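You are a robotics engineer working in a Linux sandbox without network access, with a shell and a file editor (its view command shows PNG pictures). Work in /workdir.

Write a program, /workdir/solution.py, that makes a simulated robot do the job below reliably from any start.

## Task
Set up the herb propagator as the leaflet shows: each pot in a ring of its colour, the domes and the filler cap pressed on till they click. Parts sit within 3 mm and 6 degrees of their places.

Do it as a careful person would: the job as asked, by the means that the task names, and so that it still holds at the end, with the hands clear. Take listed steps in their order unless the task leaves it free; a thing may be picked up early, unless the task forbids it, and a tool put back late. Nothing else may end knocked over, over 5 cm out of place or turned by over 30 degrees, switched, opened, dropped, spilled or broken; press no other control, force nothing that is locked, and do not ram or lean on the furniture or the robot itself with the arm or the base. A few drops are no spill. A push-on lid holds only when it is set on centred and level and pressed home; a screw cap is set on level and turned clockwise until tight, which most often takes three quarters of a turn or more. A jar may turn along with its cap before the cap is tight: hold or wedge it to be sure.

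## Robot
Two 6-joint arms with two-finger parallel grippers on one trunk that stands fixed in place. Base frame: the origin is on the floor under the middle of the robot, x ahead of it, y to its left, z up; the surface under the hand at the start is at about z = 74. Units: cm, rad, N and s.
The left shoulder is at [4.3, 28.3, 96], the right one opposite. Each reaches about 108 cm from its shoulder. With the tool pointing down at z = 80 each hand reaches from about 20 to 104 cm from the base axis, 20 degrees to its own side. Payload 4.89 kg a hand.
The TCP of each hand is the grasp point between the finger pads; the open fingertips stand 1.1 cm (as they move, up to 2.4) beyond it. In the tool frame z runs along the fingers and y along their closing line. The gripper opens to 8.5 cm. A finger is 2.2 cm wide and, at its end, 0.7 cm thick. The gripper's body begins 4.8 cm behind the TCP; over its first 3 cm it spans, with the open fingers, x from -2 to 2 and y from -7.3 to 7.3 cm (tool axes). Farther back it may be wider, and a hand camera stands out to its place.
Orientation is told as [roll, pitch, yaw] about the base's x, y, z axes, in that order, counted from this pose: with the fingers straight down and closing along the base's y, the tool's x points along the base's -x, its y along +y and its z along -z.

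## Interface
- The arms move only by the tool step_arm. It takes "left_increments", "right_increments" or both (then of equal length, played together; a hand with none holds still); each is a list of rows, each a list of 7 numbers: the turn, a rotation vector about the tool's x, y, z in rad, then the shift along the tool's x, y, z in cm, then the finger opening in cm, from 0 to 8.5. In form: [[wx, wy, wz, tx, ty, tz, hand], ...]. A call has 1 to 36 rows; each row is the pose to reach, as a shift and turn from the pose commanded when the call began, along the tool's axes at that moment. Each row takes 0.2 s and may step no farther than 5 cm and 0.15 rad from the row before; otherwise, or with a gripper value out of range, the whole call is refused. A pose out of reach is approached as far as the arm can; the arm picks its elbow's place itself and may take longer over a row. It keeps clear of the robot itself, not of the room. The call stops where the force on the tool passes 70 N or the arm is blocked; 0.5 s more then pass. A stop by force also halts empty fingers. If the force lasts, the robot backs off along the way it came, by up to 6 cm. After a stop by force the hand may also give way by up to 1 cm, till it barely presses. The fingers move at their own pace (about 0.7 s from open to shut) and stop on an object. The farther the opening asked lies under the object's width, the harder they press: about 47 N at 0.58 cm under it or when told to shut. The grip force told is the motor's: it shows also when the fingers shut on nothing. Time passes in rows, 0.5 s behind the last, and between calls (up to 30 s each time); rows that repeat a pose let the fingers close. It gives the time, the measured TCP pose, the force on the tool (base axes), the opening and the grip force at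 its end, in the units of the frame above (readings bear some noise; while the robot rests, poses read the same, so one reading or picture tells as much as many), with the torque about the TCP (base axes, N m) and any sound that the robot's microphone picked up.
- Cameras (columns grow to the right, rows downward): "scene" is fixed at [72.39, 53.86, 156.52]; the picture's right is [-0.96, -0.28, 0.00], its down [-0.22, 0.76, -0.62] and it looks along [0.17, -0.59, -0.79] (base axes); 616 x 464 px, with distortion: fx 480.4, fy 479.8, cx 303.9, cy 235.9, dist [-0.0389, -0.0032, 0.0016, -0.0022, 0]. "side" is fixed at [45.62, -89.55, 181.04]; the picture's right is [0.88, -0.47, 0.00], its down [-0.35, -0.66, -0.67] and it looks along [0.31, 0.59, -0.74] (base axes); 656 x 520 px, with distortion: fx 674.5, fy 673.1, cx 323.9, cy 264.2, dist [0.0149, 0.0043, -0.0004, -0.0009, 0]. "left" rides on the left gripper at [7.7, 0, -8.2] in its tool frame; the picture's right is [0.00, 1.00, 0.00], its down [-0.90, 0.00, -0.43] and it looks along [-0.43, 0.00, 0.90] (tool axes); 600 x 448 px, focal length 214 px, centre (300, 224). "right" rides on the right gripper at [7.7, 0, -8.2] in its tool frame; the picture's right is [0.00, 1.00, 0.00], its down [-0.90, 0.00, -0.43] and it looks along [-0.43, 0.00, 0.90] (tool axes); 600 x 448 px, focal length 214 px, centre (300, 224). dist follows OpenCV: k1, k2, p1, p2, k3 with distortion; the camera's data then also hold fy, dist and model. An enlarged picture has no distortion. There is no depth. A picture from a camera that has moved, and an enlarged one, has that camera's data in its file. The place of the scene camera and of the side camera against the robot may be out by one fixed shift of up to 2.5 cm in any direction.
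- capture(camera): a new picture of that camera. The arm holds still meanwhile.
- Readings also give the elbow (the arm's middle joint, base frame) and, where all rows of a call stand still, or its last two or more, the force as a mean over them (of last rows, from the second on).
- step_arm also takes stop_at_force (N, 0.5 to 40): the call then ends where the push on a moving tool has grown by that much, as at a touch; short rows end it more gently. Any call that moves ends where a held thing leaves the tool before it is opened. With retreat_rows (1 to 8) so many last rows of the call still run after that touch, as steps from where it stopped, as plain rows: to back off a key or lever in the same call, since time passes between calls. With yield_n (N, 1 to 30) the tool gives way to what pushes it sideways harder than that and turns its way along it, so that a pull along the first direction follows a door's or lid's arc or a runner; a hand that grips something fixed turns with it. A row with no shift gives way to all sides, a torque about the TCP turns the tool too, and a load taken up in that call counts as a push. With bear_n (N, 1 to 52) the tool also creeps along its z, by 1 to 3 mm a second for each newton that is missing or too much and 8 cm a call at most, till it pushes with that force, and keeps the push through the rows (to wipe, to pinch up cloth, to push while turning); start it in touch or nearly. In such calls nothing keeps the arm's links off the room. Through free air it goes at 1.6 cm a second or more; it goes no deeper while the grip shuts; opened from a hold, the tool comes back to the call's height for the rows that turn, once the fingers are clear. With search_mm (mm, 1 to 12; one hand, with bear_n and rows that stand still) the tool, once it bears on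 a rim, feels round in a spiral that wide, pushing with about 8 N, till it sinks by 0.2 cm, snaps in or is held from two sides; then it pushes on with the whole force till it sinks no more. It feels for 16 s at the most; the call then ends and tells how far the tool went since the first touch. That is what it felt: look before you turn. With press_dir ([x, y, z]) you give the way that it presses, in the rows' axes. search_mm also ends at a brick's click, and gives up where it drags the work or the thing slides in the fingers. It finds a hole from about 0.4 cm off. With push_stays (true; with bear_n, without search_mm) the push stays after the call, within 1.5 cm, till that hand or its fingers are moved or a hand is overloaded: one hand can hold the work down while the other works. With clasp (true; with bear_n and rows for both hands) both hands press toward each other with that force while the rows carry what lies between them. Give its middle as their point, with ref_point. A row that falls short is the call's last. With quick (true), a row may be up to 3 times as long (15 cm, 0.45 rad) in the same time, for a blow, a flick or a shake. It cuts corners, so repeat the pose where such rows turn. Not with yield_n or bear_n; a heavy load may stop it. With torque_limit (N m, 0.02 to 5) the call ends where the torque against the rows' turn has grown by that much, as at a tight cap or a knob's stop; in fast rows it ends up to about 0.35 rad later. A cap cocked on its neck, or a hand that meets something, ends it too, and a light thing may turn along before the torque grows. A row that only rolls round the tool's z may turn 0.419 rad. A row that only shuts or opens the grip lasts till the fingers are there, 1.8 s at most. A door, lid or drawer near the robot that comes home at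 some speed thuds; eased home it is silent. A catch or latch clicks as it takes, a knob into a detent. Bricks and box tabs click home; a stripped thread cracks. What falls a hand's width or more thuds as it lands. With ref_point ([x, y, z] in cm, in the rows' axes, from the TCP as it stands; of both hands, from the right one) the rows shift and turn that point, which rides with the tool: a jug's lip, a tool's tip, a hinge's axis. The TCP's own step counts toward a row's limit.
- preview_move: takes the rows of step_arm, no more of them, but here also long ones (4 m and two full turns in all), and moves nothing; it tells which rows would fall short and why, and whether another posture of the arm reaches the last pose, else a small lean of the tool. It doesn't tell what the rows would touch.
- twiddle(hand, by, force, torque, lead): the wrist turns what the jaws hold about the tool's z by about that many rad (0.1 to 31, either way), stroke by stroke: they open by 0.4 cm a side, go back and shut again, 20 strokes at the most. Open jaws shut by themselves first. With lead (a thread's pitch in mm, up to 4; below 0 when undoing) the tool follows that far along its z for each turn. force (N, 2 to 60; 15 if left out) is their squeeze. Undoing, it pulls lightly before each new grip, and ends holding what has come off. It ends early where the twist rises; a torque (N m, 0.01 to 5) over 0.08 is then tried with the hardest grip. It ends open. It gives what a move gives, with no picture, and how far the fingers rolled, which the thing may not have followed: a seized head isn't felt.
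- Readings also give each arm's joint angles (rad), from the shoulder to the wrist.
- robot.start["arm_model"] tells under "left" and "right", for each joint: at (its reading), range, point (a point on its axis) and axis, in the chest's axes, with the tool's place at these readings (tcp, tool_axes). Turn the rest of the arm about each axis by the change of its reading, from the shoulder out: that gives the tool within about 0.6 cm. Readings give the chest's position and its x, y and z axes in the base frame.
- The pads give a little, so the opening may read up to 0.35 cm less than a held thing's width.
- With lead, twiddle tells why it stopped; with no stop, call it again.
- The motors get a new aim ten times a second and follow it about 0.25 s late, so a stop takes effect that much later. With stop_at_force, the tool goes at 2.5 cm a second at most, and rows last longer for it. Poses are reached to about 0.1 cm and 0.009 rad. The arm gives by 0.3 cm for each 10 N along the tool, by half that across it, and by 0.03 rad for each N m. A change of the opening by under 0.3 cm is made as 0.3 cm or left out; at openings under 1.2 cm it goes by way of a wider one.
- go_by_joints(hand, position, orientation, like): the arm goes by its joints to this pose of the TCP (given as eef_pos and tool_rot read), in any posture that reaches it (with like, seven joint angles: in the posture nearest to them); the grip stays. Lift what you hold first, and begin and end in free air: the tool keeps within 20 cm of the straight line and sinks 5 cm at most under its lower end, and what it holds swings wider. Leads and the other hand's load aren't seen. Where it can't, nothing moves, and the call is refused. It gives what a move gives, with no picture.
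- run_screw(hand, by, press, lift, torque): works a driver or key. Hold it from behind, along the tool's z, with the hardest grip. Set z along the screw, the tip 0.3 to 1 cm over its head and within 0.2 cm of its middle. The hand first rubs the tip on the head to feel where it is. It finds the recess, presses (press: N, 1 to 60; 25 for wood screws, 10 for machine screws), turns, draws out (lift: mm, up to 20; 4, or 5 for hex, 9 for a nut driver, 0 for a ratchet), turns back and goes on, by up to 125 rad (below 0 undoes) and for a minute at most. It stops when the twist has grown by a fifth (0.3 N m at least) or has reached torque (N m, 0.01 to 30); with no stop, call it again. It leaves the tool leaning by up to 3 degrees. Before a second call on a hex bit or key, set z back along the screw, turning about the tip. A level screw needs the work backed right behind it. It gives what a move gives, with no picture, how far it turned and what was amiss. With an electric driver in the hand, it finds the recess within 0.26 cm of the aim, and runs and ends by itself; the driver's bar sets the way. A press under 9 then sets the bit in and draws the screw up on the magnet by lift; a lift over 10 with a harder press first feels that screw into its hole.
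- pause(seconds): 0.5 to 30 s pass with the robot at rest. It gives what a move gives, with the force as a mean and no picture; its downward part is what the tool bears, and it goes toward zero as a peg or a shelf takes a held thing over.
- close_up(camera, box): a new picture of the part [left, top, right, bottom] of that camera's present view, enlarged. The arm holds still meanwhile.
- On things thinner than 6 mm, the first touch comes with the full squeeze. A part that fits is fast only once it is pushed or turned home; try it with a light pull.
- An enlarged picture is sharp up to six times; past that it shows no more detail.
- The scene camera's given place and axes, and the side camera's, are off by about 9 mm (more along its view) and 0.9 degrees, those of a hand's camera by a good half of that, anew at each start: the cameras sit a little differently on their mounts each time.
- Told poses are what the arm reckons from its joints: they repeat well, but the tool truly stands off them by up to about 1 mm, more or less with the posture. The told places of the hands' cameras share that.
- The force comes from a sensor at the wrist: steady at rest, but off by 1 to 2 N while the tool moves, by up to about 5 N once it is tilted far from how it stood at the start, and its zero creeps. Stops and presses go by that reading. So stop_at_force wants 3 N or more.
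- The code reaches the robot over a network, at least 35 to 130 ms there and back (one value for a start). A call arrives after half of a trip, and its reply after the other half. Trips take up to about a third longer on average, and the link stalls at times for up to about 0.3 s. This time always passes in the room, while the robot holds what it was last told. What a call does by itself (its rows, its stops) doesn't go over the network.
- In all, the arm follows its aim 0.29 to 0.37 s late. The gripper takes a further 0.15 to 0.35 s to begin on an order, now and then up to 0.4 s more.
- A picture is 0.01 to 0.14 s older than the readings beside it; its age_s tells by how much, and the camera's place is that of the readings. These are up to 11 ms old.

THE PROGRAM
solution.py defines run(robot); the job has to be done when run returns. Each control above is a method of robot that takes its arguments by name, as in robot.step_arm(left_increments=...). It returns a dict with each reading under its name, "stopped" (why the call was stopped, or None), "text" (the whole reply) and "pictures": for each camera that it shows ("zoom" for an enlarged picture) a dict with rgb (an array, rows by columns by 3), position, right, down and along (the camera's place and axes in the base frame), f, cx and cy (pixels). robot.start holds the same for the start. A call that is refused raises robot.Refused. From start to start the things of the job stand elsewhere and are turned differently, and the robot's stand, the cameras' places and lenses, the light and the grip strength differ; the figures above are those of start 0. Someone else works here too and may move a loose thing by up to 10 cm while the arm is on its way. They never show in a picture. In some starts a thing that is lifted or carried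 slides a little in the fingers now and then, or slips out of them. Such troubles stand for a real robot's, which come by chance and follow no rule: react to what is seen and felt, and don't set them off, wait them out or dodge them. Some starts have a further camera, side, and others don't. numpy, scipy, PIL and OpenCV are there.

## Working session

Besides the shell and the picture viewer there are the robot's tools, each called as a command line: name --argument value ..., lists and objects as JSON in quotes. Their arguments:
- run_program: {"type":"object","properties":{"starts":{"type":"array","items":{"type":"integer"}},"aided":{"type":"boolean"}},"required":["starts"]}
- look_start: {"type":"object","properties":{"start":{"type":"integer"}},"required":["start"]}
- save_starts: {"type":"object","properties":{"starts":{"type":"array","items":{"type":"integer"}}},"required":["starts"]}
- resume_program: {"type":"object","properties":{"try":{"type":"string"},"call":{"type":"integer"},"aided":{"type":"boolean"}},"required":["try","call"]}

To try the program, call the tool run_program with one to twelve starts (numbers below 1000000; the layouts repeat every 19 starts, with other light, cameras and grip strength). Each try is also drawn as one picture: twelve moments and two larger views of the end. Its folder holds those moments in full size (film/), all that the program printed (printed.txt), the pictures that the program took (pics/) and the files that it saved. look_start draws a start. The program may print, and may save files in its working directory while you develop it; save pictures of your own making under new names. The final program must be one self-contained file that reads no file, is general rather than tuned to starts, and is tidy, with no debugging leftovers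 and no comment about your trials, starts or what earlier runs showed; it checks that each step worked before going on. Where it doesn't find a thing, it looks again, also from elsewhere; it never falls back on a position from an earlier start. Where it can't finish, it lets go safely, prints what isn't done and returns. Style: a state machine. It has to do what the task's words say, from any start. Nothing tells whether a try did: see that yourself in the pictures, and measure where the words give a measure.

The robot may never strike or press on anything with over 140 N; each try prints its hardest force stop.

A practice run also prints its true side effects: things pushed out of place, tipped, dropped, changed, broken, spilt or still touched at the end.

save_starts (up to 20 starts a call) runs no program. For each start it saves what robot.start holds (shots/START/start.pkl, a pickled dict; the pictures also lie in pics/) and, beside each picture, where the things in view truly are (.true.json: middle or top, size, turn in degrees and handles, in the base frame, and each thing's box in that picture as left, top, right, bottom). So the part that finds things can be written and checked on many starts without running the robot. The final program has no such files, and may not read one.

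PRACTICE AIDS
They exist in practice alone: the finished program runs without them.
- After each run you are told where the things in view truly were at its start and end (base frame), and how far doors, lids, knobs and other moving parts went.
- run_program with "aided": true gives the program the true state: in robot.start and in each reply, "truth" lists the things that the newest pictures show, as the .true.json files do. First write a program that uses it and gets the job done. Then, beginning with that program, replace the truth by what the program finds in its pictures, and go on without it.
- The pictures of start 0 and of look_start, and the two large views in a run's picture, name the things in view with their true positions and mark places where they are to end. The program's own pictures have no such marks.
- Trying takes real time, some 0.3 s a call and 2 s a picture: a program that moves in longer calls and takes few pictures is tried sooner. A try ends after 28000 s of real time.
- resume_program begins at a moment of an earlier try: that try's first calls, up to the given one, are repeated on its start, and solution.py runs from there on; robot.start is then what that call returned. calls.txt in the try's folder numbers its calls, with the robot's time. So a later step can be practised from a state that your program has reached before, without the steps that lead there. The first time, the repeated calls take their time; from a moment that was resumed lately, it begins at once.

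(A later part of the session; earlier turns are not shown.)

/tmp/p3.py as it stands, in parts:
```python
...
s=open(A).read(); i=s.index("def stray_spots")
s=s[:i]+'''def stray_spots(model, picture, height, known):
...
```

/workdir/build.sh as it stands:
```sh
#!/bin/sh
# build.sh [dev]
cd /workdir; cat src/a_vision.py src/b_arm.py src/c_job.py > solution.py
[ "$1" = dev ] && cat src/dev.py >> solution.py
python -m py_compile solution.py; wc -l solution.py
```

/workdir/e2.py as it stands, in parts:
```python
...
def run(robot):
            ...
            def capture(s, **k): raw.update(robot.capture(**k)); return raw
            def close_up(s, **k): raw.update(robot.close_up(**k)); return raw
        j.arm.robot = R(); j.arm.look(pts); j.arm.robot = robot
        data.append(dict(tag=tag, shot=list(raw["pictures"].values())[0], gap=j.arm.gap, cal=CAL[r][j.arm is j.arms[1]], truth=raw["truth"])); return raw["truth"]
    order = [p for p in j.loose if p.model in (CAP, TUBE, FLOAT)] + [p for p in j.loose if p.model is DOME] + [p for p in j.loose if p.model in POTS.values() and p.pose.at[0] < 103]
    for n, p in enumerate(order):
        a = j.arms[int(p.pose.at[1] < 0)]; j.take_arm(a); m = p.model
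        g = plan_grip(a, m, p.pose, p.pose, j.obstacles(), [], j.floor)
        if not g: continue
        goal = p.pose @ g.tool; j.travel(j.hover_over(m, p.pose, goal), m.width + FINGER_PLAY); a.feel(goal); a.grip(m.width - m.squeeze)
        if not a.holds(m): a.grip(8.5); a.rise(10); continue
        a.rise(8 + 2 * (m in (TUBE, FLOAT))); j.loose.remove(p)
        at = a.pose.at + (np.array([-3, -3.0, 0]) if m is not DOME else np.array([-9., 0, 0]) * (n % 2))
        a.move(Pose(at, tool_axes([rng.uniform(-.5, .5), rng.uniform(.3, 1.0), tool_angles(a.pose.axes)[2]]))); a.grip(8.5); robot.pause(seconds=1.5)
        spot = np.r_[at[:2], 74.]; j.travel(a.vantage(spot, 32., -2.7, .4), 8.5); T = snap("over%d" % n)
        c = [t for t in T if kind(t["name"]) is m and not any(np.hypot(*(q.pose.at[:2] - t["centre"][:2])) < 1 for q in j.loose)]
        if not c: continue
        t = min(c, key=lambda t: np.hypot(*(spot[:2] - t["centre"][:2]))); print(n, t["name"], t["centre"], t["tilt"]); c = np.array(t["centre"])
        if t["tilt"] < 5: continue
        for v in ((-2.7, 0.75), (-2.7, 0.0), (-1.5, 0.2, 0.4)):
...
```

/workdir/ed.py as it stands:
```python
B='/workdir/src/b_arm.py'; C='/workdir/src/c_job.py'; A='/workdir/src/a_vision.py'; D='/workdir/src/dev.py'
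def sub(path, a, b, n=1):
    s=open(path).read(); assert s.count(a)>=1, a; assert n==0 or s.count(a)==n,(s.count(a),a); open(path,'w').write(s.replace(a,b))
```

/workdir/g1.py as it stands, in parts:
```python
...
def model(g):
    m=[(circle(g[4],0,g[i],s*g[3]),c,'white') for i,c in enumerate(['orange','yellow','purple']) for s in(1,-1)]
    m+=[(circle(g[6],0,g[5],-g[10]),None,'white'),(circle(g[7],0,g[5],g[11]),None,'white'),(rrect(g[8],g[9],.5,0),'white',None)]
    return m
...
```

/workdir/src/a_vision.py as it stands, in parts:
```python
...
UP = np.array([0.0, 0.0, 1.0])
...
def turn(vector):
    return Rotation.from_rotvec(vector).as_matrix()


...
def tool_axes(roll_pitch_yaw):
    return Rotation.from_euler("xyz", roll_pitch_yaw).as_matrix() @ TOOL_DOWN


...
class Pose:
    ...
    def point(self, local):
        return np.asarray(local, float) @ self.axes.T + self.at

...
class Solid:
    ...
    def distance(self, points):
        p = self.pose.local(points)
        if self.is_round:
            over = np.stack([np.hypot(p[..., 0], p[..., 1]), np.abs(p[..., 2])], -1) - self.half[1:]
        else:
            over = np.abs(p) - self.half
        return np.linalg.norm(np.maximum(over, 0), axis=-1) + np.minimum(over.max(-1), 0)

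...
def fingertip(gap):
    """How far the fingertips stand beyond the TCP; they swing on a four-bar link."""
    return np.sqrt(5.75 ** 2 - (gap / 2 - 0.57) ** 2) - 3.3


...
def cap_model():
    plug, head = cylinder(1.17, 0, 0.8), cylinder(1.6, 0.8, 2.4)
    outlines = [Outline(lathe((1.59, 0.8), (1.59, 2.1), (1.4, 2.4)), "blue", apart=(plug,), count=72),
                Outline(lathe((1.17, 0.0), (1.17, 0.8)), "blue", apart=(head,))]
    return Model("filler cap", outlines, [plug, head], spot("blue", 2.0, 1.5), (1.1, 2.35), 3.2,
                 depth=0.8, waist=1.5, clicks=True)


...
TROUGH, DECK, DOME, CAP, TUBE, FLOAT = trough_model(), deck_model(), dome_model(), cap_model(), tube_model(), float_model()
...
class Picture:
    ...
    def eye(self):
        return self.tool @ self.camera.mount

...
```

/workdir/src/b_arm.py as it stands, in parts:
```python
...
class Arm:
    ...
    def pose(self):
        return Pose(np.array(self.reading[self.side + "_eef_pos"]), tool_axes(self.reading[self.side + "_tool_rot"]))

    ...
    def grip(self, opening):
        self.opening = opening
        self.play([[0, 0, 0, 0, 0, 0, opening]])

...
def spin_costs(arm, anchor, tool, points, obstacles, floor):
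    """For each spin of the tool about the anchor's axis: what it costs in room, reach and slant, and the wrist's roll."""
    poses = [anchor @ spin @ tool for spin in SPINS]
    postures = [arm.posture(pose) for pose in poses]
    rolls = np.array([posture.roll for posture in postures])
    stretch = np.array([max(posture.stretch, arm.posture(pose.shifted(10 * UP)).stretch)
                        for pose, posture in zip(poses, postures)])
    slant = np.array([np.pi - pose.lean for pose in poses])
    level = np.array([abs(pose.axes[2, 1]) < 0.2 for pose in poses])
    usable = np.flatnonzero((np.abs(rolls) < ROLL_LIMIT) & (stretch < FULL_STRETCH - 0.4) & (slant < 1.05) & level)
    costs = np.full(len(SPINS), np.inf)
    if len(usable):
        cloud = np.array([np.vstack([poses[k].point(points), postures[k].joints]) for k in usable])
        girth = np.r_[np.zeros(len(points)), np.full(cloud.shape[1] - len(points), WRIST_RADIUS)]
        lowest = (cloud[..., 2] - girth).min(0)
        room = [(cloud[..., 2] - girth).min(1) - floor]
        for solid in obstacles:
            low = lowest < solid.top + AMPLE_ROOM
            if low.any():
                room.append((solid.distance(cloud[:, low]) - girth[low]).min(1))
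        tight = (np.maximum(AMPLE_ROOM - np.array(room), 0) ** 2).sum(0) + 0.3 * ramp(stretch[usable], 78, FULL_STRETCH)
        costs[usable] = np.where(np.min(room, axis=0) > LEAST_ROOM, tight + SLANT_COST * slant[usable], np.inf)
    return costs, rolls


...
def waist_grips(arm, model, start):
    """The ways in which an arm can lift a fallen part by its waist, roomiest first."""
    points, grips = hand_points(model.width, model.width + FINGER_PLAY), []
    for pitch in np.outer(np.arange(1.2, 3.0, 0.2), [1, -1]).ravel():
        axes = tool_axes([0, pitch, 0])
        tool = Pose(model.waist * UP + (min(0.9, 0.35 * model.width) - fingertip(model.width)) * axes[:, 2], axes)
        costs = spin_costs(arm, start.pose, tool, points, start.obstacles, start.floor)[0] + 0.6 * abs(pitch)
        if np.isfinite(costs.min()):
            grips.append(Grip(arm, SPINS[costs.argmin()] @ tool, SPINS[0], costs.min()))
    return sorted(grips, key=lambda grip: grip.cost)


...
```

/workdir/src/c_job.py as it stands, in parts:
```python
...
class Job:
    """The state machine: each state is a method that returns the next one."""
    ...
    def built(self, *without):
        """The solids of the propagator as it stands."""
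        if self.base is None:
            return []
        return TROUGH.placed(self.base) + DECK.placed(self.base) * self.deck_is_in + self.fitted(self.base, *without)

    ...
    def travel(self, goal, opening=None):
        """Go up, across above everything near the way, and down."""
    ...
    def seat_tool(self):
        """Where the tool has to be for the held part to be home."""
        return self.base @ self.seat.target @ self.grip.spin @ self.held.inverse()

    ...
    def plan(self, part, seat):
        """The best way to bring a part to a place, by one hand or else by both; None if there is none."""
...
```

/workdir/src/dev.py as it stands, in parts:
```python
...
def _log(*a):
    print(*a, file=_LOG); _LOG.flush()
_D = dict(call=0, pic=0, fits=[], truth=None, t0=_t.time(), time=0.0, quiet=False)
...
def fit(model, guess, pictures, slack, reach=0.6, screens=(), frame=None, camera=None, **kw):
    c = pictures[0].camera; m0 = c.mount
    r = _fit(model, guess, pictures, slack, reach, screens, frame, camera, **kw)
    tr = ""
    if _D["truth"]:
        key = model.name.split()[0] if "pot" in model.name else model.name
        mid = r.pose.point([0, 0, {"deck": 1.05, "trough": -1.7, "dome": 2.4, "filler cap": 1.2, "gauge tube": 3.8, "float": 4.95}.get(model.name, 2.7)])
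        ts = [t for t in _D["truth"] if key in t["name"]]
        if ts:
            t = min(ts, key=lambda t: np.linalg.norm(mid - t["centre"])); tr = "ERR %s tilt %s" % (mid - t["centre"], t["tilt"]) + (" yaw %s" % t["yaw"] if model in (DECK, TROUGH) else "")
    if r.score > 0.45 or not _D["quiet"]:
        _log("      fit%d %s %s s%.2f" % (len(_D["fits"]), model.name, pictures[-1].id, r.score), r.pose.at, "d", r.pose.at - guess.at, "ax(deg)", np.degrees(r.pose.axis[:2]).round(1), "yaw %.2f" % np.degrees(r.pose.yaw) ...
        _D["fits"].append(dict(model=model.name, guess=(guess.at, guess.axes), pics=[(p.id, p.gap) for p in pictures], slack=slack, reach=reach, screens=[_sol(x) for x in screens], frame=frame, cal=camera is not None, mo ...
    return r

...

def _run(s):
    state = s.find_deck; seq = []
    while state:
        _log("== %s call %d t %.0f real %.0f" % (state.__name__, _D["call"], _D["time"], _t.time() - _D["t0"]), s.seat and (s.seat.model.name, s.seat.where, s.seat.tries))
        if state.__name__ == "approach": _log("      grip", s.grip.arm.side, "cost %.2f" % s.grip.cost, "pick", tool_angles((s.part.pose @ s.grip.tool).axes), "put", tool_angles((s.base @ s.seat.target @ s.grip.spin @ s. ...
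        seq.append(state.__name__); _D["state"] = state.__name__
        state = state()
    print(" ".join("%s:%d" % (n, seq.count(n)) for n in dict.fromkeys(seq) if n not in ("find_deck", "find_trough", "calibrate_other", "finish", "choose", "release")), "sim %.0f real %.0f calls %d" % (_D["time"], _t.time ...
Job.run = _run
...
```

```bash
        arm.rise(hover.at[2] - arm.pose.at[2])
        self.doubt(part)
        return self.choose

    def hand_over(self):
        """Hold a part that had fallen over out to the other hand, which takes it the right way up."""
        giver, grip, model = self.arm, self.grip.next_grip, self.seat.model
        arrived = self.travel(self.grip.meeting @ self.held.inverse())
        if not giver.holds(model):
            return self.lost
        if not (arrived and self.measure_held()):
            return self.put_back
        pose = giver.pose @ self.held
        goal, self.arm = pose @ grip.tool, grip.arm
        met = self.arm.move(goal.shifted(-STAND_OFF * goal.axis), opening=model.width + FINGER_PLAY) and self.arm.feel(goal)
        held = met and self.take_hold(pose)
        if held:
            giver.grip(model.width + FINGER_PLAY)
        leaving, self.arm = (giver, grip.arm) if held else (grip.arm, giver)
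        leaving.draw_back()
        leaving.move(leaving.rest_pose())
        if not held:
            return self.put_back
        self.held, self.grip = held, grip
        self.part.pose = Pose(self.free_spot(), (self.base @ grip.spin).axes)
        return self.carry

    def carry(self):
        """Bring the part over its place; the deck stops short, where the trough still shows."""
        goal = self.seat_tool().shifted((self.seat.model.depth + HOVER) * UP)
        if self.seat.model is DECK:
            goal = goal.shifted(14 * UP - 13 * self.base.axes[:, 1])
        arrived = self.travel(goal)
        if not self.arm.holds(self.seat.model):
            return self.lost
        return self.align if arrived else self.put_back

    def align(self):
        """Measure the place and the held part from the same spot and line them up."""
        arm, model = self.arm, self.seat.model
        for _ in range(4):
            before, upright = self.base, self.seat_tool().axis
            if not self.measure_base(arm.look(), model.placed(arm.pose @ self.held)) or not self.measure_held():
                return self.put_back
            if model is DECK and flat_distance(before.point(TROUGH.points), self.base.point(TROUGH.points)).max() < 1.2:
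                self.base = before
            goal = self.seat_tool().shifted((model.depth + HOVER) * UP)
            if goal.axis @ upright < np.cos(0.25):
                return self.put_back
            off = flat_distance(goal.at, arm.pose.at)
            if off < 0.5:
                return self.insert
            self.travel(goal) if off > 2 else arm.move(goal)
            if not arm.holds(model):
                return self.lost
            if model is DECK:
                break
        return self.insert

    def insert(self):
        arm, model = self.arm, self.seat.model
        home, arm.clicked = self.seat_tool(), False
        arm.feel(home.shifted((model.depth + 0.8) * UP), home.shifted(model.shy * UP))
        if not arm.holds(model):
            return self.lost
        if arm.pose.at[2] - home.at[2] < max(0.45, 0.35 * model.depth, model.shy + 0.2):
            self.let_go()
            self.seat.clicked = arm.clicked
            return self.check if model is not DECK else self.check_deck
        self.misses += 1
        arm.rise(home.at[2] + model.depth + HOVER - arm.pose.at[2])
        return self.carry if self.misses < 2 and model is not DECK else self.put_back

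    def check_deck(self):
        """See that the deck lies level on the trough's ledges."""
        found = fit(DECK, self.base, [self.arm.look()], (1, 1, 0.5, 0.05, 0.05, 0.05), 0.8)
        if found.score > GOOD_FIT and found.pose.lean < 0.014 and abs(found.pose.at[2] - self.base.at[2]) < 0.35:
            self.base, self.table, self.seat.filled = found.pose, found.pose.at[2] - LEDGE_HEIGHT, self.seat.pose
            self.searches = 0
            return self.choose
        self.loose.append(Part(DECK, found.pose))
        return self.find_trough

    def check(self):
        """See that the part sits in its place."""
        seat, model = self.seat, self.seat.model
        if self.measure_base(self.arm.look(), model.placed(self.base @ seat.target)):
            pose = self.measure(model, self.base @ seat.target, (0.3, 0.3, 0.15, 0.01, 0.01, 0.001), self.built(seat, seat.under))
            if pose and self.note_seated(model, pose):
                return self.choose
        self.doubt(self.part)
        return self.inspect

    def press(self):
        """Push the part home with the shut fingertips, a little harder each time, till it clicks."""
        seat = self.seat
        seat.tries += 1
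        for arm in (self.arm, self.other(self.arm)):
            touch = plan_press(arm, (self.base @ seat.filled).point([0, 0, seat.model.height]), self.obstacles(seat), self.floor)
            if touch:
                break
        else:
            return self.choose
        self.take_arm(arm)
        if flat_distance(touch.at, arm.pose.at) > 3:
            self.travel(touch.shifted(HOVER * UP))
        arm.move(touch.shifted(HOVER * UP), opening=0)
        arm.grip(0)
        arm.clicked, unloaded = False, arm.force
        if not arm.feel(touch.shifted(0.8 * UP), touch.shifted(-UP)):
            contact, pushed = arm.pose, np.zeros(3)
            for force in PRESS_FORCES:
                if arm.clicked or arm.pose.at[2] < contact.at[2] - 0.8:
                    break
                more = np.clip((arm.force - unloaded - force * UP) / ARM_STIFFNESS, [-0.2, -0.2, -1.1], 0.2)
                arm.move(arm.pose.shifted(more), step=0.5)
                pushed += more
            arm.move(arm.pose.shifted(-pushed), arm.pose.shifted(HOVER * UP - pushed), step=1.0)
        else:
            arm.rise(HOVER + 1)
        seat.clicked = arm.clicked
        if seat.clicked:
            return self.choose
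        arm.grip(seat.model.width + FINGER_PLAY)
        self.part, seat.filled = Part(seat.model, self.base @ seat.filled), None
        self.misses += 1
        if self.misses % 3 or seat.tries >= MOST_TRIES - 2:
            return self.check
        self.loose.append(self.part)
        return self.choose

    # ------------------------------------------------------------ states: trouble and the end

    def put_back(self):
        """Set the held part down where it came from."""
        arm, model = self.arm, self.seat.model
        home = self.part.pose @ self.held.inverse()
        self.travel(home.shifted((2 + HOVER) * UP))
        arm.feel(home.shifted(-0.3 * UP))
        if not arm.holds(model):
            return self.lost
        self.let_go()
        if model is DECK:
            self.loose.append(self.part)
            return self.find_trough
        self.doubt(self.part)
        return self.inspect

    def lost(self):
        """The part has left the fingers."""
        self.held = None
        self.arm.rise(4)
        self.lost_at, self.dead_ends, self.searches = [np.r_[self.arm.pose.at[:2], self.table]], [], 0
        return self.hunt

    def inspect(self):
        """See from two sides that the topmost part in each place still sits there."""
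        self.take_arm_for(self.base.at)
        pictures = [self.view(self.base.at, 24.0, *angles) for angles in THREE_SIDES[1:]]
        if not self.measure_base(pictures[0]) and not self.measure_base(self.view(self.base.at, 38.0, -2.0)):
            return self.finish
        for seat in reversed(self.seats[1:]):
            if seat.filled and not any(other.under is seat and other.filled for other in self.seats):
                found = fit(seat.model, self.base @ seat.filled, pictures, UPRIGHT, screens=self.built(seat, seat.under))
                if found.score < POOR_FIT or not seat.takes(self.base.inverse() @ found.pose):
                    self.doubt(Part(seat.model, self.base @ seat.filled))
                    seat.filled = None
        self.inspected = True
        return self.choose

    def finish(self):
        for arm in self.arms:
            self.arm = arm
            self.travel(arm.rest_pose())
        undone = Counter(seat.model.name for seat in self.seats if not seat.done)
        print("Not in place: " + ", ".join(f"{count} x {name}" for name, count in undone.items()) if undone else "The propagator is set up.")


def run(robot):
    Job(robot).run()
E
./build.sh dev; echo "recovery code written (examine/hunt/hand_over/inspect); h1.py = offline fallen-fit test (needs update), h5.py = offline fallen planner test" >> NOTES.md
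cat > h5.py <<'E'
exec(open('g8.py').read().split("if __name__")[0])
rng=np.random.default_rng(int(sys.argv[1]))
REST={DOME:(145,180),CAP:(59,180),TUBE:(83,95),FLOAT:(90,),POTS['orange']:(75,90,180)}
for it in range(int(sys.argv[2])):
    n=int(rng.integers(19)); j=world(n); j.arms[1].camera.calibrated=True
    m=[DOME,POTS['orange'],DOME,POTS['orange'],CAP,TUBE,FLOAT][it%7]
    for step in j.steps:
        if any(s.model is m for s in step): break
        for s in step: s.filled=s.target; s.clicked=True; j.loose.remove(next(p for p in j.loose if p.model is s.model))
    c=[p for p in j.loose if p.model is m]; p=c[rng.integers(len(c))]; j.loose.remove(p); lean=rng.choice(REST[m]); hd=rng.uniform(0,6.28)
    ax=turn(hd*UP)@turn([0,np.radians(lean),0]); S=np.vstack([s.surface(.5) for s in m.solids[:3]])
    for _ in range(200):
        q=Pose(p.pose.at+rng.normal(size=3)*4*[1,1,0]-ax@[0,0,m.height/2],ax); q=q.shifted((74.4-q.point(S)[:,2].min())*UP)
        if min(s.distance(q.point(S)).min() for s in j.obstacles())>0 and abs(j.base.local(m.middle(q))[:2]/[15,8]).max()>1: break
    part=Part(m,q); j.loose.append(part); seat=next(s for s in j.seats if s.model is m); t=time.time(); g=j.plan(part,seat)
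    o=f'{n:2d} {m.name:11s} lean {lean} head {np.degrees(hd):3.0f} {part.middle[:2].round(0)} {time.time()-t:.0f}s '
    if g:
        pk=q@g.tool; o+=f'{g.arm.side[0]} cost {g.cost:.1f} slant {np.pi-pk.lean:.2f} rel {np.pi-g.tool.lean:.1f}'
        if g.next_grip: h=g.next_grip; o+=f' HAND-OVER rel {np.pi-h.tool.lean:.1f} V {np.pi-(g.meeting@g.tool).lean:.2f} rolls {g.arm.posture(pk).roll:.1f}>{g.arm.posture(g.meeting@g.tool).roll:.1f} {h.arm.posture(g.meeting@h.tool).roll:.1f} y.y {abs(g.tool.axes[:,1]@h.tool.axes[:,1]):.2f}'
    print(o,flush=True)
E
python h5.py 0 21 > /tmp/o1 & python h5.py 1 21 > /tmp/o2; wait; cat /tmp/o1 /tmp/o2 | sort -k2,4
```

```text
1718 solution.py
 0 dome        lean 145 head 152 [ 76. -24.] 1s 
 1 dome        lean 145 head 277 [ 70. -30.] 4s r cost 2.4 slant 0.78 rel 1.8 HAND-OVER rel 0.2 V 0.90 rolls 1.4>-1.6 -0.2 y.y 0.00
 7 dome        lean 145 head 283 [ 82. -46.] 3s r cost 2.4 slant 0.93 rel 1.6 HAND-OVER rel 0.2 V 0.78 rolls 0.6>-1.6 -0.1 y.y 0.17
12 dome        lean 145 head 308 [ 86. -32.] 3s r cost 2.4 slant 0.97 rel 1.6 HAND-OVER rel 0.2 V 0.78 rolls 0.6>-1.6 -0.1 y.y 0.17
15 dome        lean 145 head  54 [ 78. -26.] 4s r cost 4.1 slant 0.25 rel 2.4 HAND-OVER rel 0.2 V 1.17 rolls 2.0>2.0 2.5 y.y 0.17
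16 dome        lean 145 head 353 [ 84. -27.] 1s 
17 dome        lean 145 head 141 [ 74. -10.] 1s 
 0 dome        lean 180 head 213 [ 76. -38.] 5s r cost 2.9 slant 0.94 rel 2.2 HAND-OVER rel 0.2 V 1.08 rolls 2.9>-1.7 -0.0 y.y 0.09
 8 dome        lean 180 head  52 [ 70. -23.] 6s l cost 2.9 slant 0.94 rel 2.2 HAND-OVER rel 0.4 V 1.04 rolls -2.3>1.9 -0.2 y.y 0.17
14 dome        lean 180 head   2 [ 83. -28.] 4s r cost 2.9 slant 0.74 rel 2.4 HAND-OVER rel 0.2 V 1.16 rolls 0.1>1.5 0.2 y.y 0.26
15 dome        lean 180 head 284 [ 74. -18.] 5s l cost 2.9 slant 0.94 rel 2.2 HAND-OVER rel 0.5 V 1.00 rolls 2.5>1.9 -0.3 y.y 0.26
16 dome        lean 180 head  15 [ 77. -27.] 5s l cost 2.9 slant 0.94 rel 2.2 HAND-OVER rel 0.4 V 1.04 rolls -2.9>1.0 -2.5 y.y 0.17
 0 filler cap  lean 59 head 230 [93.  9.] 4s r cost 5.0 slant 0.64 rel 0.4
 5 filler cap  lean 59 head 196 [90. 17.] 4s 
 7 filler cap  lean 180 head  72 [95. 23.] 1s 
 7 filler cap  lean 180 head 234 [86. 20.] 2s 
 9 filler cap  lean 59 head 353 [88. 20.] 3s l cost 5.9 slant 0.38 rel 1.4 HAND-OVER rel 0.2 V 0.69 rolls 0.1>1.6 0.2 y.y 0.09
12 filler cap  lean 59 head 335 [87. 33.] 1s 
 1 float       lean 90 head 129 [71. 25.] 3s l cost 2.9 slant 0.03 rel 1.6 HAND-OVER rel 0.2 V 0.70 rolls 0.8>-1.7 -1.3 y.y 1.00
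 8 float       lean 90 head 190 [69. 20.] 4s l cost 2.9 slant 0.03 rel 1.6 HAND-OVER rel 0.2 V 0.70 rolls -0.3>-1.7 -1.3 y.y 1.00
 9 float       lean 90 head 164 [79. 25.] 3s l cost 2.9 slant 0.03 rel 1.6 HAND-OVER rel 0.2 V 0.70 rolls 0.2>-1.7 -1.3 y.y 1.00
 9 float       lean 90 head 242 [75. 13.] 4s l cost 4.1 slant 0.03 rel 1.6 HAND-OVER rel 0.2 V 0.70 rolls -1.3>-1.7 -1.3 y.y 1.00
11 float       lean 90 head 358 [73. 18.] 4s l cost 2.9 slant 0.03 rel 1.6 HAND-OVER rel 0.2 V 0.70 rolls -0.1>1.4 -1.3 y.y 1.00
17 float       lean 90 head  24 [82. 32.] 3s l cost 2.9 slant 0.03 rel 1.6 HAND-OVER rel 0.2 V 0.70 rolls 2.8>-1.7 -1.3 y.y 1.00
 4 gauge tube  lean 83 head 322 [80. 12.] 3s l cost 4.5 slant 0.35 rel 1.8 HAND-OVER rel 0.2 V 0.80 rolls -2.6>-1.7 -1.3 y.y 1.00
 5 gauge tube  lean 83 head 224 [81. 27.] 3s l cost 2.9 slant 0.05 rel 1.4 HAND-OVER rel 0.2 V 0.60 rolls 2.4>1.4 -1.3 y.y 1.00
 9 gauge tube  lean 83 head 259 [83. 19.] 3s l cost 2.9 slant 0.05 rel 1.4 HAND-OVER rel 0.2 V 0.60 rolls -1.5>-1.7 -1.3 y.y 1.00
10 gauge tube  lean 95 head 189 [84. 12.] 4s l cost 2.6 slant 0.06 rel 1.6 HAND-OVER rel 0.2 V 0.70 rolls -0.4>-1.7 -1.3 y.y 1.00
12 gauge tube  lean 95 head 334 [87. 29.] 3s l cost 2.6 slant 0.06 rel 1.6 HAND-OVER rel 0.2 V 0.70 rolls -2.7>-1.7 -1.3 y.y 1.00
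17 gauge tube  lean 95 head 251 [83. 29.] 3s l cost 2.6 slant 0.06 rel 1.6 HAND-OVER rel 0.2 V 0.70 rolls -1.2>-1.7 -1.3 y.y 1.00
 0 orange pot  lean 90 head 283 [105. -34.] 1s 
 4 orange pot  lean 180 head  59 [111. -46.] 2s r cost 3.8 slant 0.74 rel 2.4 HAND-OVER rel 0.4 V 1.11 rolls -0.6>1.2 0.4 y.y 0.26
 5 orange pot  lean 90 head 221 [ 96. -36.] 3s r cost 4.9 slant 0.18 rel 1.6 HAND-OVER rel 0.2 V 0.80 rolls -0.8>1.6 -0.2 y.y 0.00
 5 orange pot  lean 90 head 262 [ 91. -36.] 3s r cost 2.7 slant 0.09 rel 1.6 HAND-OVER rel 0.2 V 0.79 rolls 1.6>-1.6 -0.2 y.y 0.09
 6 orange pot  lean 90 head  73 [101. -34.] 1s 
 7 orange pot  lean 90 head 155 [ 96. -36.] 1s r cost 2.3 slant 0.59 rel 1.0
10 orange pot  lean 180 head  41 [107. -53.] 3s r cost 3.2 slant 0.94 rel 2.2 HAND-OVER rel 0.4 V 1.02 rolls 2.5>-1.9 0.3 y.y 0.26
10 orange pot  lean 75 head 283 [ 99. -47.] 4s r cost 3.6 slant 0.19 rel 1.4 HAND-OVER rel 0.2 V 0.67 rolls 1.1>-1.2 2.6 y.y 0.34
11 orange pot  lean 180 head 232 [108. -53.] 2s r cost 3.4 slant 0.74 rel 2.4 HAND-OVER rel 0.4 V 1.11 rolls -2.8>-0.9 2.3 y.y 0.26
14 orange pot  lean 90 head  71 [106. -27.] 1s 
16 orange pot  lean 75 head 289 [ 89. -50.] 1s r cost 2.2 slant 0.63 rel 0.7
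18 orange pot  lean 180 head 147 [113. -32.] 1s 
```

```bash
cd /workdir && cat > /tmp/p5.py <<'E'
from ed import *
sub(B,'''    for pitch in np.outer(np.arange(1.2, 3.0, 0.2), [1, -1]).ravel():
        axes = tool_axes([0, pitch, 0])
        tool = Pose(model.waist * UP + (min(0.9, 0.35 * model.width) - fingertip(model.width)) * axes[:, 2], axes)
        costs = spin_costs(arm, start.pose, tool, points, start.obstacles, start.floor)[0] + 0.6 * abs(pitch)
''','''    for pitch in np.outer(np.arange(1.2, 3.0, 0.2), [1, -1]).ravel():
        axes = tool_axes([0, pitch, 0])
        above_floor = start.pose.point(model.waist * UP)[2] - start.floor
        beyond = np.clip(above_floor - 1.2, 0.25, 0.9)
        tool = Pose(model.waist * UP + (beyond - fingertip(model.width)) * axes[:, 2], axes)
        costs = spin_costs(arm, start.pose, tool, points, start.obstacles, start.floor)[0] + 0.6 * abs(pitch)
''')
sub(A,"depth=0.8, waist=1.5, clicks=True)","depth=0.8, waist=1.3, clicks=True)")
sub('h5.py',"    print(o,flush=True)","""    if not g:
        near=sorted((min(s.distance(q.point(S)).min() for s in x.solids),x.model.name[:6]) for x in j.loose if x is not part)[:2]
        tr=min(s.distance(q.point(S)).min() for s in j.built()); j.loose=[part]; o+=' '.join('%s %.1f'%x[::-1] for x in near)+' trough %.1f'%tr+' alone: %s'%bool(j.plan(part,seat))
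        print(o,flush=True)""")
E
PYTHONPATH=. python /tmp/p5.py; python h5.py 0 49 > /tmp/o1 & python h5.py 1 49 > /tmp/o2; wait; cat /tmp/o1 /tmp/o2 | sort -k2,4
```

```text
 0 dome        lean 145 head 152 [ 76. -24.] 1s dome 4.0 dome 8.7 trough 0.1 alone: False
 3 dome        lean 145 head 184 [ 75. -30.] 1s dome 0.7 dome 3.5 trough 9.6 alone: True
12 dome        lean 145 head 161 [ 78. -17.] 1s dome 0.8 dome 0.9 trough 7.3 alone: True
16 dome        lean 145 head 353 [ 84. -27.] 1s dome 1.4 dome 2.7 trough 7.1 alone: True
17 dome        lean 145 head 141 [ 74. -10.] 1s dome 4.8 dome 8.9 trough 0.6 alone: False
 2 filler cap  lean 59 head 291 [88. 30.] 1s gauge  2.7 float 10.1 trough 6.3 alone: True
 5 filler cap  lean 59 head 196 [90. 17.] 4s gauge  4.2 float 11.4 trough 3.1 alone: True
 7 filler cap  lean 59 head 150 [88. 16.] 4s gauge  3.6 float 10.2 trough 3.1 alone: True
 9 filler cap  lean 59 head 353 [88. 20.] 2s gauge  2.8 float 10.2 trough 6.8 alone: True
12 filler cap  lean 59 head 335 [87. 33.] 1s gauge  2.3 float 9.2 trough 10.0 alone: True
 9 gauge tube  lean 95 head  45 [92. 16.] 1s float 13.0 trough 0.9 alone: False
 0 orange pot  lean 90 head 283 [105. -34.] 1s yellow 1.4 yellow 4.7 trough 13.3 alone: False
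 6 orange pot  lean 180 head  31 [100. -34.] 1s orange 0.7 yellow 4.2 trough 15.7 alone: True
 6 orange pot  lean 90 head  73 [101. -34.] 1s orange 1.9 yellow 4.6 trough 16.4 alone: True
 7 orange pot  lean 75 head 168 [112. -25.] 1s yellow 8.0 purple 15.5 trough 19.0 alone: True
 8 orange pot  lean 75 head  63 [ 96. -37.] 1s yellow 0.2 orange 1.2 trough 17.1 alone: True
 9 orange pot  lean 90 head  64 [113. -31.] 1s yellow 11.7 orange 13.5 trough 21.8 alone: False
13 orange pot  lean 75 head 356 [ 90. -34.] 1s dome 1.2 yellow 2.6 trough 13.1 alone: True
14 orange pot  lean 90 head  71 [106. -27.] 1s yellow 1.5 purple 8.8 trough 16.9 alone: False
15 orange pot  lean 180 head 133 [115. -37.] 1s purple 1.0 orange 16.9 trough 30.6 alone: False
17 orange pot  lean 75 head 279 [109. -20.] 1s yellow 2.9 orange 9.3 trough 18.0 alone: False
18 orange pot  lean 180 head 147 [113. -32.] 1s purple 8.6 yellow 9.4 trough 25.7 alone: True
```

```bash
cd /workdir && cat > /tmp/p6.py <<'E'
from ed import *
sub(B,"abs(pose.axes[2, 1]) < 0.2 for","abs(pose.axes[2, 1]) < 0.35 for")
sub(D,"def _run(s):",'''_DROP = float("DROPS"); _rng = None; _dropped = set()
_carry = Job.carry
def carry(s):
    global _rng
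    if _rng is None: _rng = np.random.default_rng(int(1000 * abs(s.base.at[0] + s.base.at[1])) % 100000)
    if s.seat not in _dropped and _rng.random() < _DROP * (0.5 if s.seat.model is DECK else 1):
        a = s.arm; m = s.seat.model; goal = s.seat_tool(); p = a.pose
        at = p.at + (goal.at - p.at) * [1, 1, 0] * _rng.uniform(0, 1) ** 2 * 0.8
        tilt = turn(np.r_[_rng.normal(size=2), 0] * 0.35 * (m is not DECK))
        if (tilt @ p.axes)[2, 2] > -0.6: tilt = np.eye(3)
        s.travel(Pose(at + (7.5 + 2 * (m in (TUBE, FLOAT, CAP))) * UP, tilt @ p.axes)); a.grip(m.width + 1.5); _log("      FORCED DROP", m.name); _D["drops"] = _D.get("drops", 0) + 1
        _dropped.add(s.seat); return s.lost
    _dropped.add(s.seat)
    return _carry(s)
Job.carry = carry

def _run(s):''')
sub(D,'''s.part.pose.at)
''','''s.part.pose.at, "lean %.0f" % np.degrees(s.part.pose.lean), "HANDOVER" * bool(s.grip.next_grip))
        if state.__name__ == "examine": _log("      clues", [(m.name, p.round(1).tolist()) for m, p in s.clues])
''')
sub(D,'''    if r.score > 0.45 or not _D["quiet"]:''','''    if _D.get("state") == "examine" and reach == 1.5: return r
    if r.score > 0.45 or not _D["quiet"]:''')
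sub(D,'"choose", "release")), ','"choose", "release", "check_deck")), "drops", _D.get("drops", 0), ')
open('build.sh','w').write('''#!/bin/sh
# build.sh [dev [drop probability]]
cd /workdir; cat src/a_vision.py src/b_arm.py src/c_job.py > solution.py
[ "$1" = dev ] && sed "s/DROPS/${2:-0}/" src/dev.py >> solution.py
python -m py_compile solution.py; wc -l solution.py
''')
E
PYTHONPATH=. python /tmp/p6.py; ./build.sh dev 0.4; python -m pyflakes solution.py 2>&1 | head
```

```text
1738 solution.py
python3.13: No module named pyflakes
```

run_program --starts '[2,3,5,8]' --aided true

```text
start 2: the program ran to its end; ended at 2505 s after 1119 calls; force stops 0; side effects: none; picture: runs/019_start2/film.png
truly, at the start (base frame, cm): propagator trough middle [82.8, 6.9, 76.1], turned -92.0 degrees; gauge tube middle [83.0, 30.6, 78.2], turned -89.0 degrees; red-tipped float middle [76.0, 30.5, 79.3], turned -89.0 degrees; pot deck middle [88.3, 43.9, 75.8], turned 1.0 degrees; orange basil pot middle [102.3, -26.9, 77.1], turned 92.0 degrees; orange basil pot middle [111.3, -34.6, 76.7], turned -55.0 degrees; yellow parsley pot middle [94.1, -38.9, 76.7], turned 44.0 degrees; yellow parsley pot middle [98.9, -14.9, 77.1], turned -90.0 degrees; purple chive pot middle [109.8, -22.1, 76.7], turned -7.0 degrees; purple chive pot middle [91.3, -14.9, 77.1], turned -90.0 degrees; clear dome middle [83.7, -14.9, 76.8], turned -90.0 degrees; clear dome middle [83.7, -23.5, 76.8], turned -90.0 degrees; blue filler cap middle [90.0, 30.7, 75.6], turned -89.0 degrees; clear dome middle [83.7, -32.1, 76.8], turned -90.0 degrees; clear dome middle [76.1, -14.9, 76.8], turned -90.0 degrees; clear dome middle [76.1, -23.5, 76.8], turned -90.0 degrees
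truly, at the end (base frame, cm): propagator trough middle [82.9, 6.9, 76.1], turned -92.0 degrees; gauge tube middle [83.1, 3.5, 80.0], turned -21.0 degrees; red-tipped float middle [76.0, 30.4, 79.3], turned -88.0 degrees; pot deck middle [82.9, 6.8, 78.8], turned -92.0 degrees; orange basil pot middle [86.9, 17.0, 77.5], turned 116.0 degrees; orange basil pot middle [79.7, 17.4, 77.5], turned -100.0 degrees; yellow parsley pot middle [86.5, 9.5, 77.5], turned 124.0 degrees; yellow parsley pot middle [79.4, 9.7, 77.5], turned -106.0 degrees; purple chive pot middle [79.1, 2.1, 77.5], turned -5.0 degrees; purple chive pot middle [86.3, 1.8, 77.5], turned -129.0 degrees; clear dome middle [83.7, -14.9, 76.8], turned -90.0 degrees; clear dome middle [83.7, -23.5, 76.8], turned -90.0 degrees; blue filler cap middle [67.1, -0.5, 75.2], turned -103.0 degrees; clear dome middle [83.7, -32.1, 76.8], turned -90.0 degrees; clear dome middle [76.1, -14.9, 76.8], turned -90.0 degrees; clear dome middle [76.1, -23.5, 76.8], turned -90.0 degrees
Not in place: 1 x filler cap, 6 x dome, 1 x gauge tube, 1 x float
approach:88 grasp:20 carry:14 lost:5 hunt:8 examine:86 align:9 insert:8 hand_over:2 put_back:1 inspect:3 search:2 check:7 drops 5 sim 2505 real 3390 calls 1119

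start 3: the program ran to its end; ended at 1075 s after 598 calls; force stops 0; side effects: none; picture: runs/019_start3/film.png
truly, at the start (base frame, cm): propagator trough middle [82.7, -3.4, 76.1], turned -87.0 degrees; gauge tube middle [82.7, 19.5, 78.2], turned -88.0 degrees; red-tipped float middle [75.7, 19.3, 79.3], turned -88.0 degrees; pot deck middle [87.8, 32.9, 75.8], turned 2.0 degrees; orange basil pot middle [90.3, -44.8, 77.1], turned -6.0 degrees; orange basil pot middle [91.3, -33.5, 77.1], turned -90.0 degrees; yellow parsley pot middle [111.1, -29.8, 76.7], turned -138.0 degrees; yellow parsley pot middle [108.2, -42.7, 76.7], turned -145.0 degrees; purple chive pot middle [108.2, -50.6, 76.7], turned -10.0 degrees; purple chive pot middle [91.3, -24.9, 77.1], turned -90.0 degrees; clear dome middle [83.7, -24.9, 76.8], turned -90.0 degrees; clear dome middle [83.7, -33.5, 76.8], turned -90.0 degrees; blue filler cap middle [89.7, 19.7, 75.6], turned -88.0 degrees; clear dome middle [83.7, -42.1, 76.8], turned -90.0 degrees; clear dome middle [76.1, -24.9, 76.8], turned -90.0 degrees; clear dome middle [76.1, -33.5, 76.8], turned -90.0 degrees
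truly, at the end (base frame, cm): propagator trough middle [82.7, -3.3, 76.1], turned -87.0 degrees; gauge tube middle [87.1, -14.9, 78.4], turned -148.0 degrees; red-tipped float middle [87.1, -14.9, 79.3], turned -155.0 degrees; pot deck middle [82.8, -3.3, 78.8], turned -87.0 degrees; orange basil pot middle [85.9, 7.3, 77.5], turned 31.0 degrees; orange basil pot middle [78.7, 6.9, 77.5], turned -130.0 degrees; yellow parsley pot middle [79.2, -0.7, 77.5], turned -120.0 degrees; yellow parsley pot middle [86.3, -0.3, 77.5], turned 114.0 degrees; purple chive pot middle [79.6, -8.3, 77.5], turned -67.0 degrees; purple chive pot middle [86.7, -7.9, 77.5], turned -30.0 degrees; clear dome middle [79.6, -8.3, 82.0], turned 104.0 degrees; clear dome middle [79.2, -0.7, 82.0], turned 18.0 degrees; blue filler cap middle [79.9, -15.3, 78.2], turned 155.0 degrees; clear dome middle [78.7, 6.9, 82.0], turned 135.0 degrees; clear dome middle [86.7, -7.9, 82.0], turned -31.0 degrees; clear dome middle [86.3, -0.3, 82.0], turned 26.0 degrees
The propagator is set up.
approach:29 grasp:25 carry:25 align:16 insert:16 check:15 press:7 search:1 lost:9 hunt:9 examine:10 hand_over:4 inspect:1 drops 9 sim 1074 real 1434 calls 598

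start 5: the program ran to its end; ended at 1184 s after 663 calls; force stops 0; side effects: none; picture: runs/019_start5/film.png
truly, at the start (base frame, cm): propagator trough middle [85.0, -3.0, 76.1], turned -90.0 degrees; gauge tube middle [83.0, 19.3, 78.2], turned -90.0 degrees; red-tipped float middle [76.0, 19.3, 79.3], turned -90.0 degrees; pot deck middle [88.5, 32.5, 75.8], turned 0.0 degrees; orange basil pot middle [111.9, -46.1, 76.7], turned 177.0 degrees; orange basil pot middle [95.9, -32.6, 77.1], turned -80.0 degrees; yellow parsley pot middle [90.9, -40.3, 77.1], turned 5.0 degrees; yellow parsley pot middle [106.5, -36.1, 76.7], turned 80.0 degrees; purple chive pot middle [98.9, -42.1, 77.1], turned -90.0 degrees; purple chive pot middle [91.3, -24.9, 77.1], turned -90.0 degrees; clear dome middle [83.7, -24.9, 76.8], turned -90.0 degrees; clear dome middle [83.7, -33.5, 76.8], turned -90.0 degrees; blue filler cap middle [90.0, 19.3, 75.6], turned -90.0 degrees; clear dome middle [83.7, -42.1, 76.8], turned -90.0 degrees; clear dome middle [76.1, -24.9, 76.8], turned -90.0 degrees; clear dome middle [76.1, -33.5, 76.8], turned -90.0 degrees
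truly, at the end (base frame, cm): propagator trough middle [86.6, -4.6, 76.1], turned -84.0 degrees; gauge tube middle [91.4, -15.9, 78.4], turned -109.0 degrees; red-tipped float middle [91.3, -16.0, 79.3], turned -90.0 degrees; pot deck middle [86.6, -4.5, 78.8], turned -85.0 degrees; orange basil pot middle [82.0, 5.5, 77.5], turned -143.0 degrees; orange basil pot middle [89.2, 6.2, 77.5], turned 46.0 degrees; yellow parsley pot middle [89.9, -1.4, 77.5], turned 13.0 degrees; yellow parsley pot middle [82.7, -2.1, 77.5], turned -70.0 degrees; purple chive pot middle [83.4, -9.6, 77.5], turned -72.0 degrees; purple chive pot middle [90.7, -9.0, 77.5], turned 170.0 degrees; clear dome middle [82.0, 5.5, 82.0], turned -79.0 degrees; clear dome middle [82.7, -2.1, 82.0], turned -120.0 degrees; blue filler cap middle [84.2, -16.6, 78.2], turned 145.0 degrees; clear dome middle [90.7, -9.0, 82.0], turned -21.0 degrees; clear dome middle [89.9, -1.4, 82.0], turned -70.0 degrees; clear dome middle [89.2, 6.2, 82.0], turned -47.0 degrees
Not in place: 1 x dome
approach:26 grasp:24 carry:25 align:19 insert:19 check:16 press:6 search:2 lost:6 hunt:10 examine:16 put_back:1 inspect:3 hand_over:3 drops 4 sim 1184 real 1635 calls 663

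start 8: the program ran to its end; ended at 1600 s after 784 calls; force stops 0; side effects: none; picture: runs/019_start8/film.png
truly, at the start (base frame, cm): propagator trough middle [85.0, -3.0, 76.1], turned -90.0 degrees; gauge tube middle [83.0, 19.3, 78.2], turned -90.0 degrees; red-tipped float middle [76.0, 19.3, 79.3], turned -90.0 degrees; pot deck middle [88.5, 32.5, 75.8], turned 0.0 degrees; orange basil pot middle [97.5, -29.3, 77.1], turned 133.0 degrees; orange basil pot middle [90.2, -35.5, 77.1], turned -91.0 degrees; yellow parsley pot middle [91.8, -42.2, 77.1], turned -99.0 degrees; yellow parsley pot middle [110.2, -30.8, 76.7], turned -82.0 degrees; purple chive pot middle [100.9, -46.9, 77.1], turned 89.0 degrees; purple chive pot middle [90.4, -26.9, 77.1], turned -91.0 degrees; clear dome middle [82.8, -26.7, 76.8], turned -91.0 degrees; clear dome middle [82.6, -35.3, 76.8], turned -91.0 degrees; blue filler cap middle [90.0, 19.3, 75.6], turned -90.0 degrees; clear dome middle [82.4, -43.9, 76.8], turned -91.0 degrees; clear dome middle [75.2, -26.5, 76.8], turned -91.0 degrees; clear dome middle [75.0, -35.1, 76.8], turned -91.0 degrees
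truly, at the end (base frame, cm): 
Not in place: 1 x purple pot, 2 x dome
approach:39 grasp:37 carry:17 align:13 insert:13 check:12 press:5 search:1 lost:4 hunt:4 examine:26 hand_over:13 put_back:11 inspect:12 drops 4 sim 1600 real 2220 calls 784
```

```bash
cd /workdir; ls runs | tail -4; cat > lg.sh <<'E'
#!/bin/bash
# lg.sh 9_0 [fromcall tocall] : compact log; without calls, the state sequence
d=$(printf "runs/%03d_start%s" ${1%_*} ${1#*_})
if [ -z "$2" ]; then grep "^==\|FORCED" $d/log.txt | awk '{s=$2; if(s=="approach"){gsub(/[(),\047]/,"");printf "\n%s %s/%s: ",$4,$9,$(NF-2)} else if(s!="choose"&&s!="release") printf "%s ",substr(s,1,4)}' | awk '{k=$0; sub(/^[0-9]+ /,"",k); if(k==p){n++} else {if(n)print "   (x"n" more)"; n=0; print; p=k}}' | grep -v "gras carr alig inse chec \(pres \)\?$" | cut -c1-150; echo; exit; fi
awk -v a=$2 -v b=$3 '/^==/{on=($4>=a&&$4<=b)} on' $d/log.txt | grep -v "^== choose" | sed -E 's/ +/ /g; s/\[ /[/g; s/ \]/]/g; s/ real [0-9]+//; s/ax\(deg\)/ax/; s/stopped in row/stop/; s/ \((left|right) hand\)//; s/; the commanded.*//; s/-0\.( |\])/0\1/g' | cut -c1-${4:-190}
E
for s in 2 5 8; do echo "--- $s"; ./lg.sh 19_$s; done
```

```text
019_start2
019_start3
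019_start5
019_start8
--- 2
find find 
19 deck/the: gras carr DROP lost hunt exam exam exam exam 
59 deck/the: gras carr alig inse chec cali 
88 filler/in: gras hand carr alig put_ insp exam 
124 filler/in: 
126 filler/in: exam 
   (x1 more)
147 filler/in: gras exam 
160 filler/in: 
162 filler/in: gras exam 
   (x1 more)
189 filler/in: exam 
   (x1 more)
209 filler/in: gras exam 
222 filler/in: gras exam sear 
243 yellow/yellow: gras carr DROP lost hunt exam 
298 yellow/yellow: gras carr DROP lost hunt exam 
321 yellow/yellow: gras hand carr alig inse chec 
362 orange/orange: gras exam sear 
377 orange/orange: 
409 dome/orange: gras carr DROP lost hunt exam 
431 dome/orange: 
   (x1 more)
436 dome/orange: exam 
   (x8 more)
527 dome/yellow: exam 
   (x9 more)
627 dome/orange: exam 
   (x9 more)
727 dome/purple: exam 
   (x9 more)
827 dome/yellow: exam 
   (x9 more)
927 dome/purple: exam 
   (x9 more)
1027 gauge/in: gras carr DROP lost hunt exam exam exam exam exam hunt exam hunt exam hunt exam insp exam 
1097 orange/orange: gras carr alig inse chec insp fini 

--- 5
find find 
19 deck/the: gras carr alig inse chec cali 
48 filler/in: gras carr alig inse chec pres sear 
92 purple/purple: gras carr DROP lost hunt exam 
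115 purple/purple: gras carr lost hunt exam 
182 yellow/yellow: gras carr lost hunt exam 
234 dome/orange: gras carr DROP lost hunt exam 
299 dome/orange: gras carr alig inse carr alig inse put_ insp exam exam 
355 dome/orange: gras carr alig inse chec insp exam 
382 dome/purple: gras carr DROP lost hunt exam exam 
412 dome/purple: gras hand carr alig inse chec pres 
443 dome/purple: exam sear hunt exam 
527 dome/yellow: gras hand carr alig inse chec pres 
560 dome/purple: gras hand carr DROP lost hunt exam 
592 dome/purple: exam hunt exam hunt exam hunt exam 
640 float/gauge: gras carr alig inse chec insp fini 

--- 8
find find 
19 deck/the: gras carr alig inse chec cali 
48 filler/in: gras carr alig inse chec pres sear 
77 orange/orange: gras carr DROP lost hunt exam 
159 purple/purple: gras carr DROP lost hunt exam 
198 purple/purple: gras exam 
   (x8 more)
315 dome/orange: gras carr DROP lost hunt exam exam exam 
349 dome/orange: 
   (x1 more)
400 dome/orange: gras hand put_ insp exam 
   (x9 more)
642 dome/purple: gras hand put_ insp exam 
666 dome/purple: gras hand carr DROP lost hunt exam 
696 dome/purple: gras hand carr alig inse chec pres 
761 float/gauge: gras carr alig inse chec insp fini 
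```

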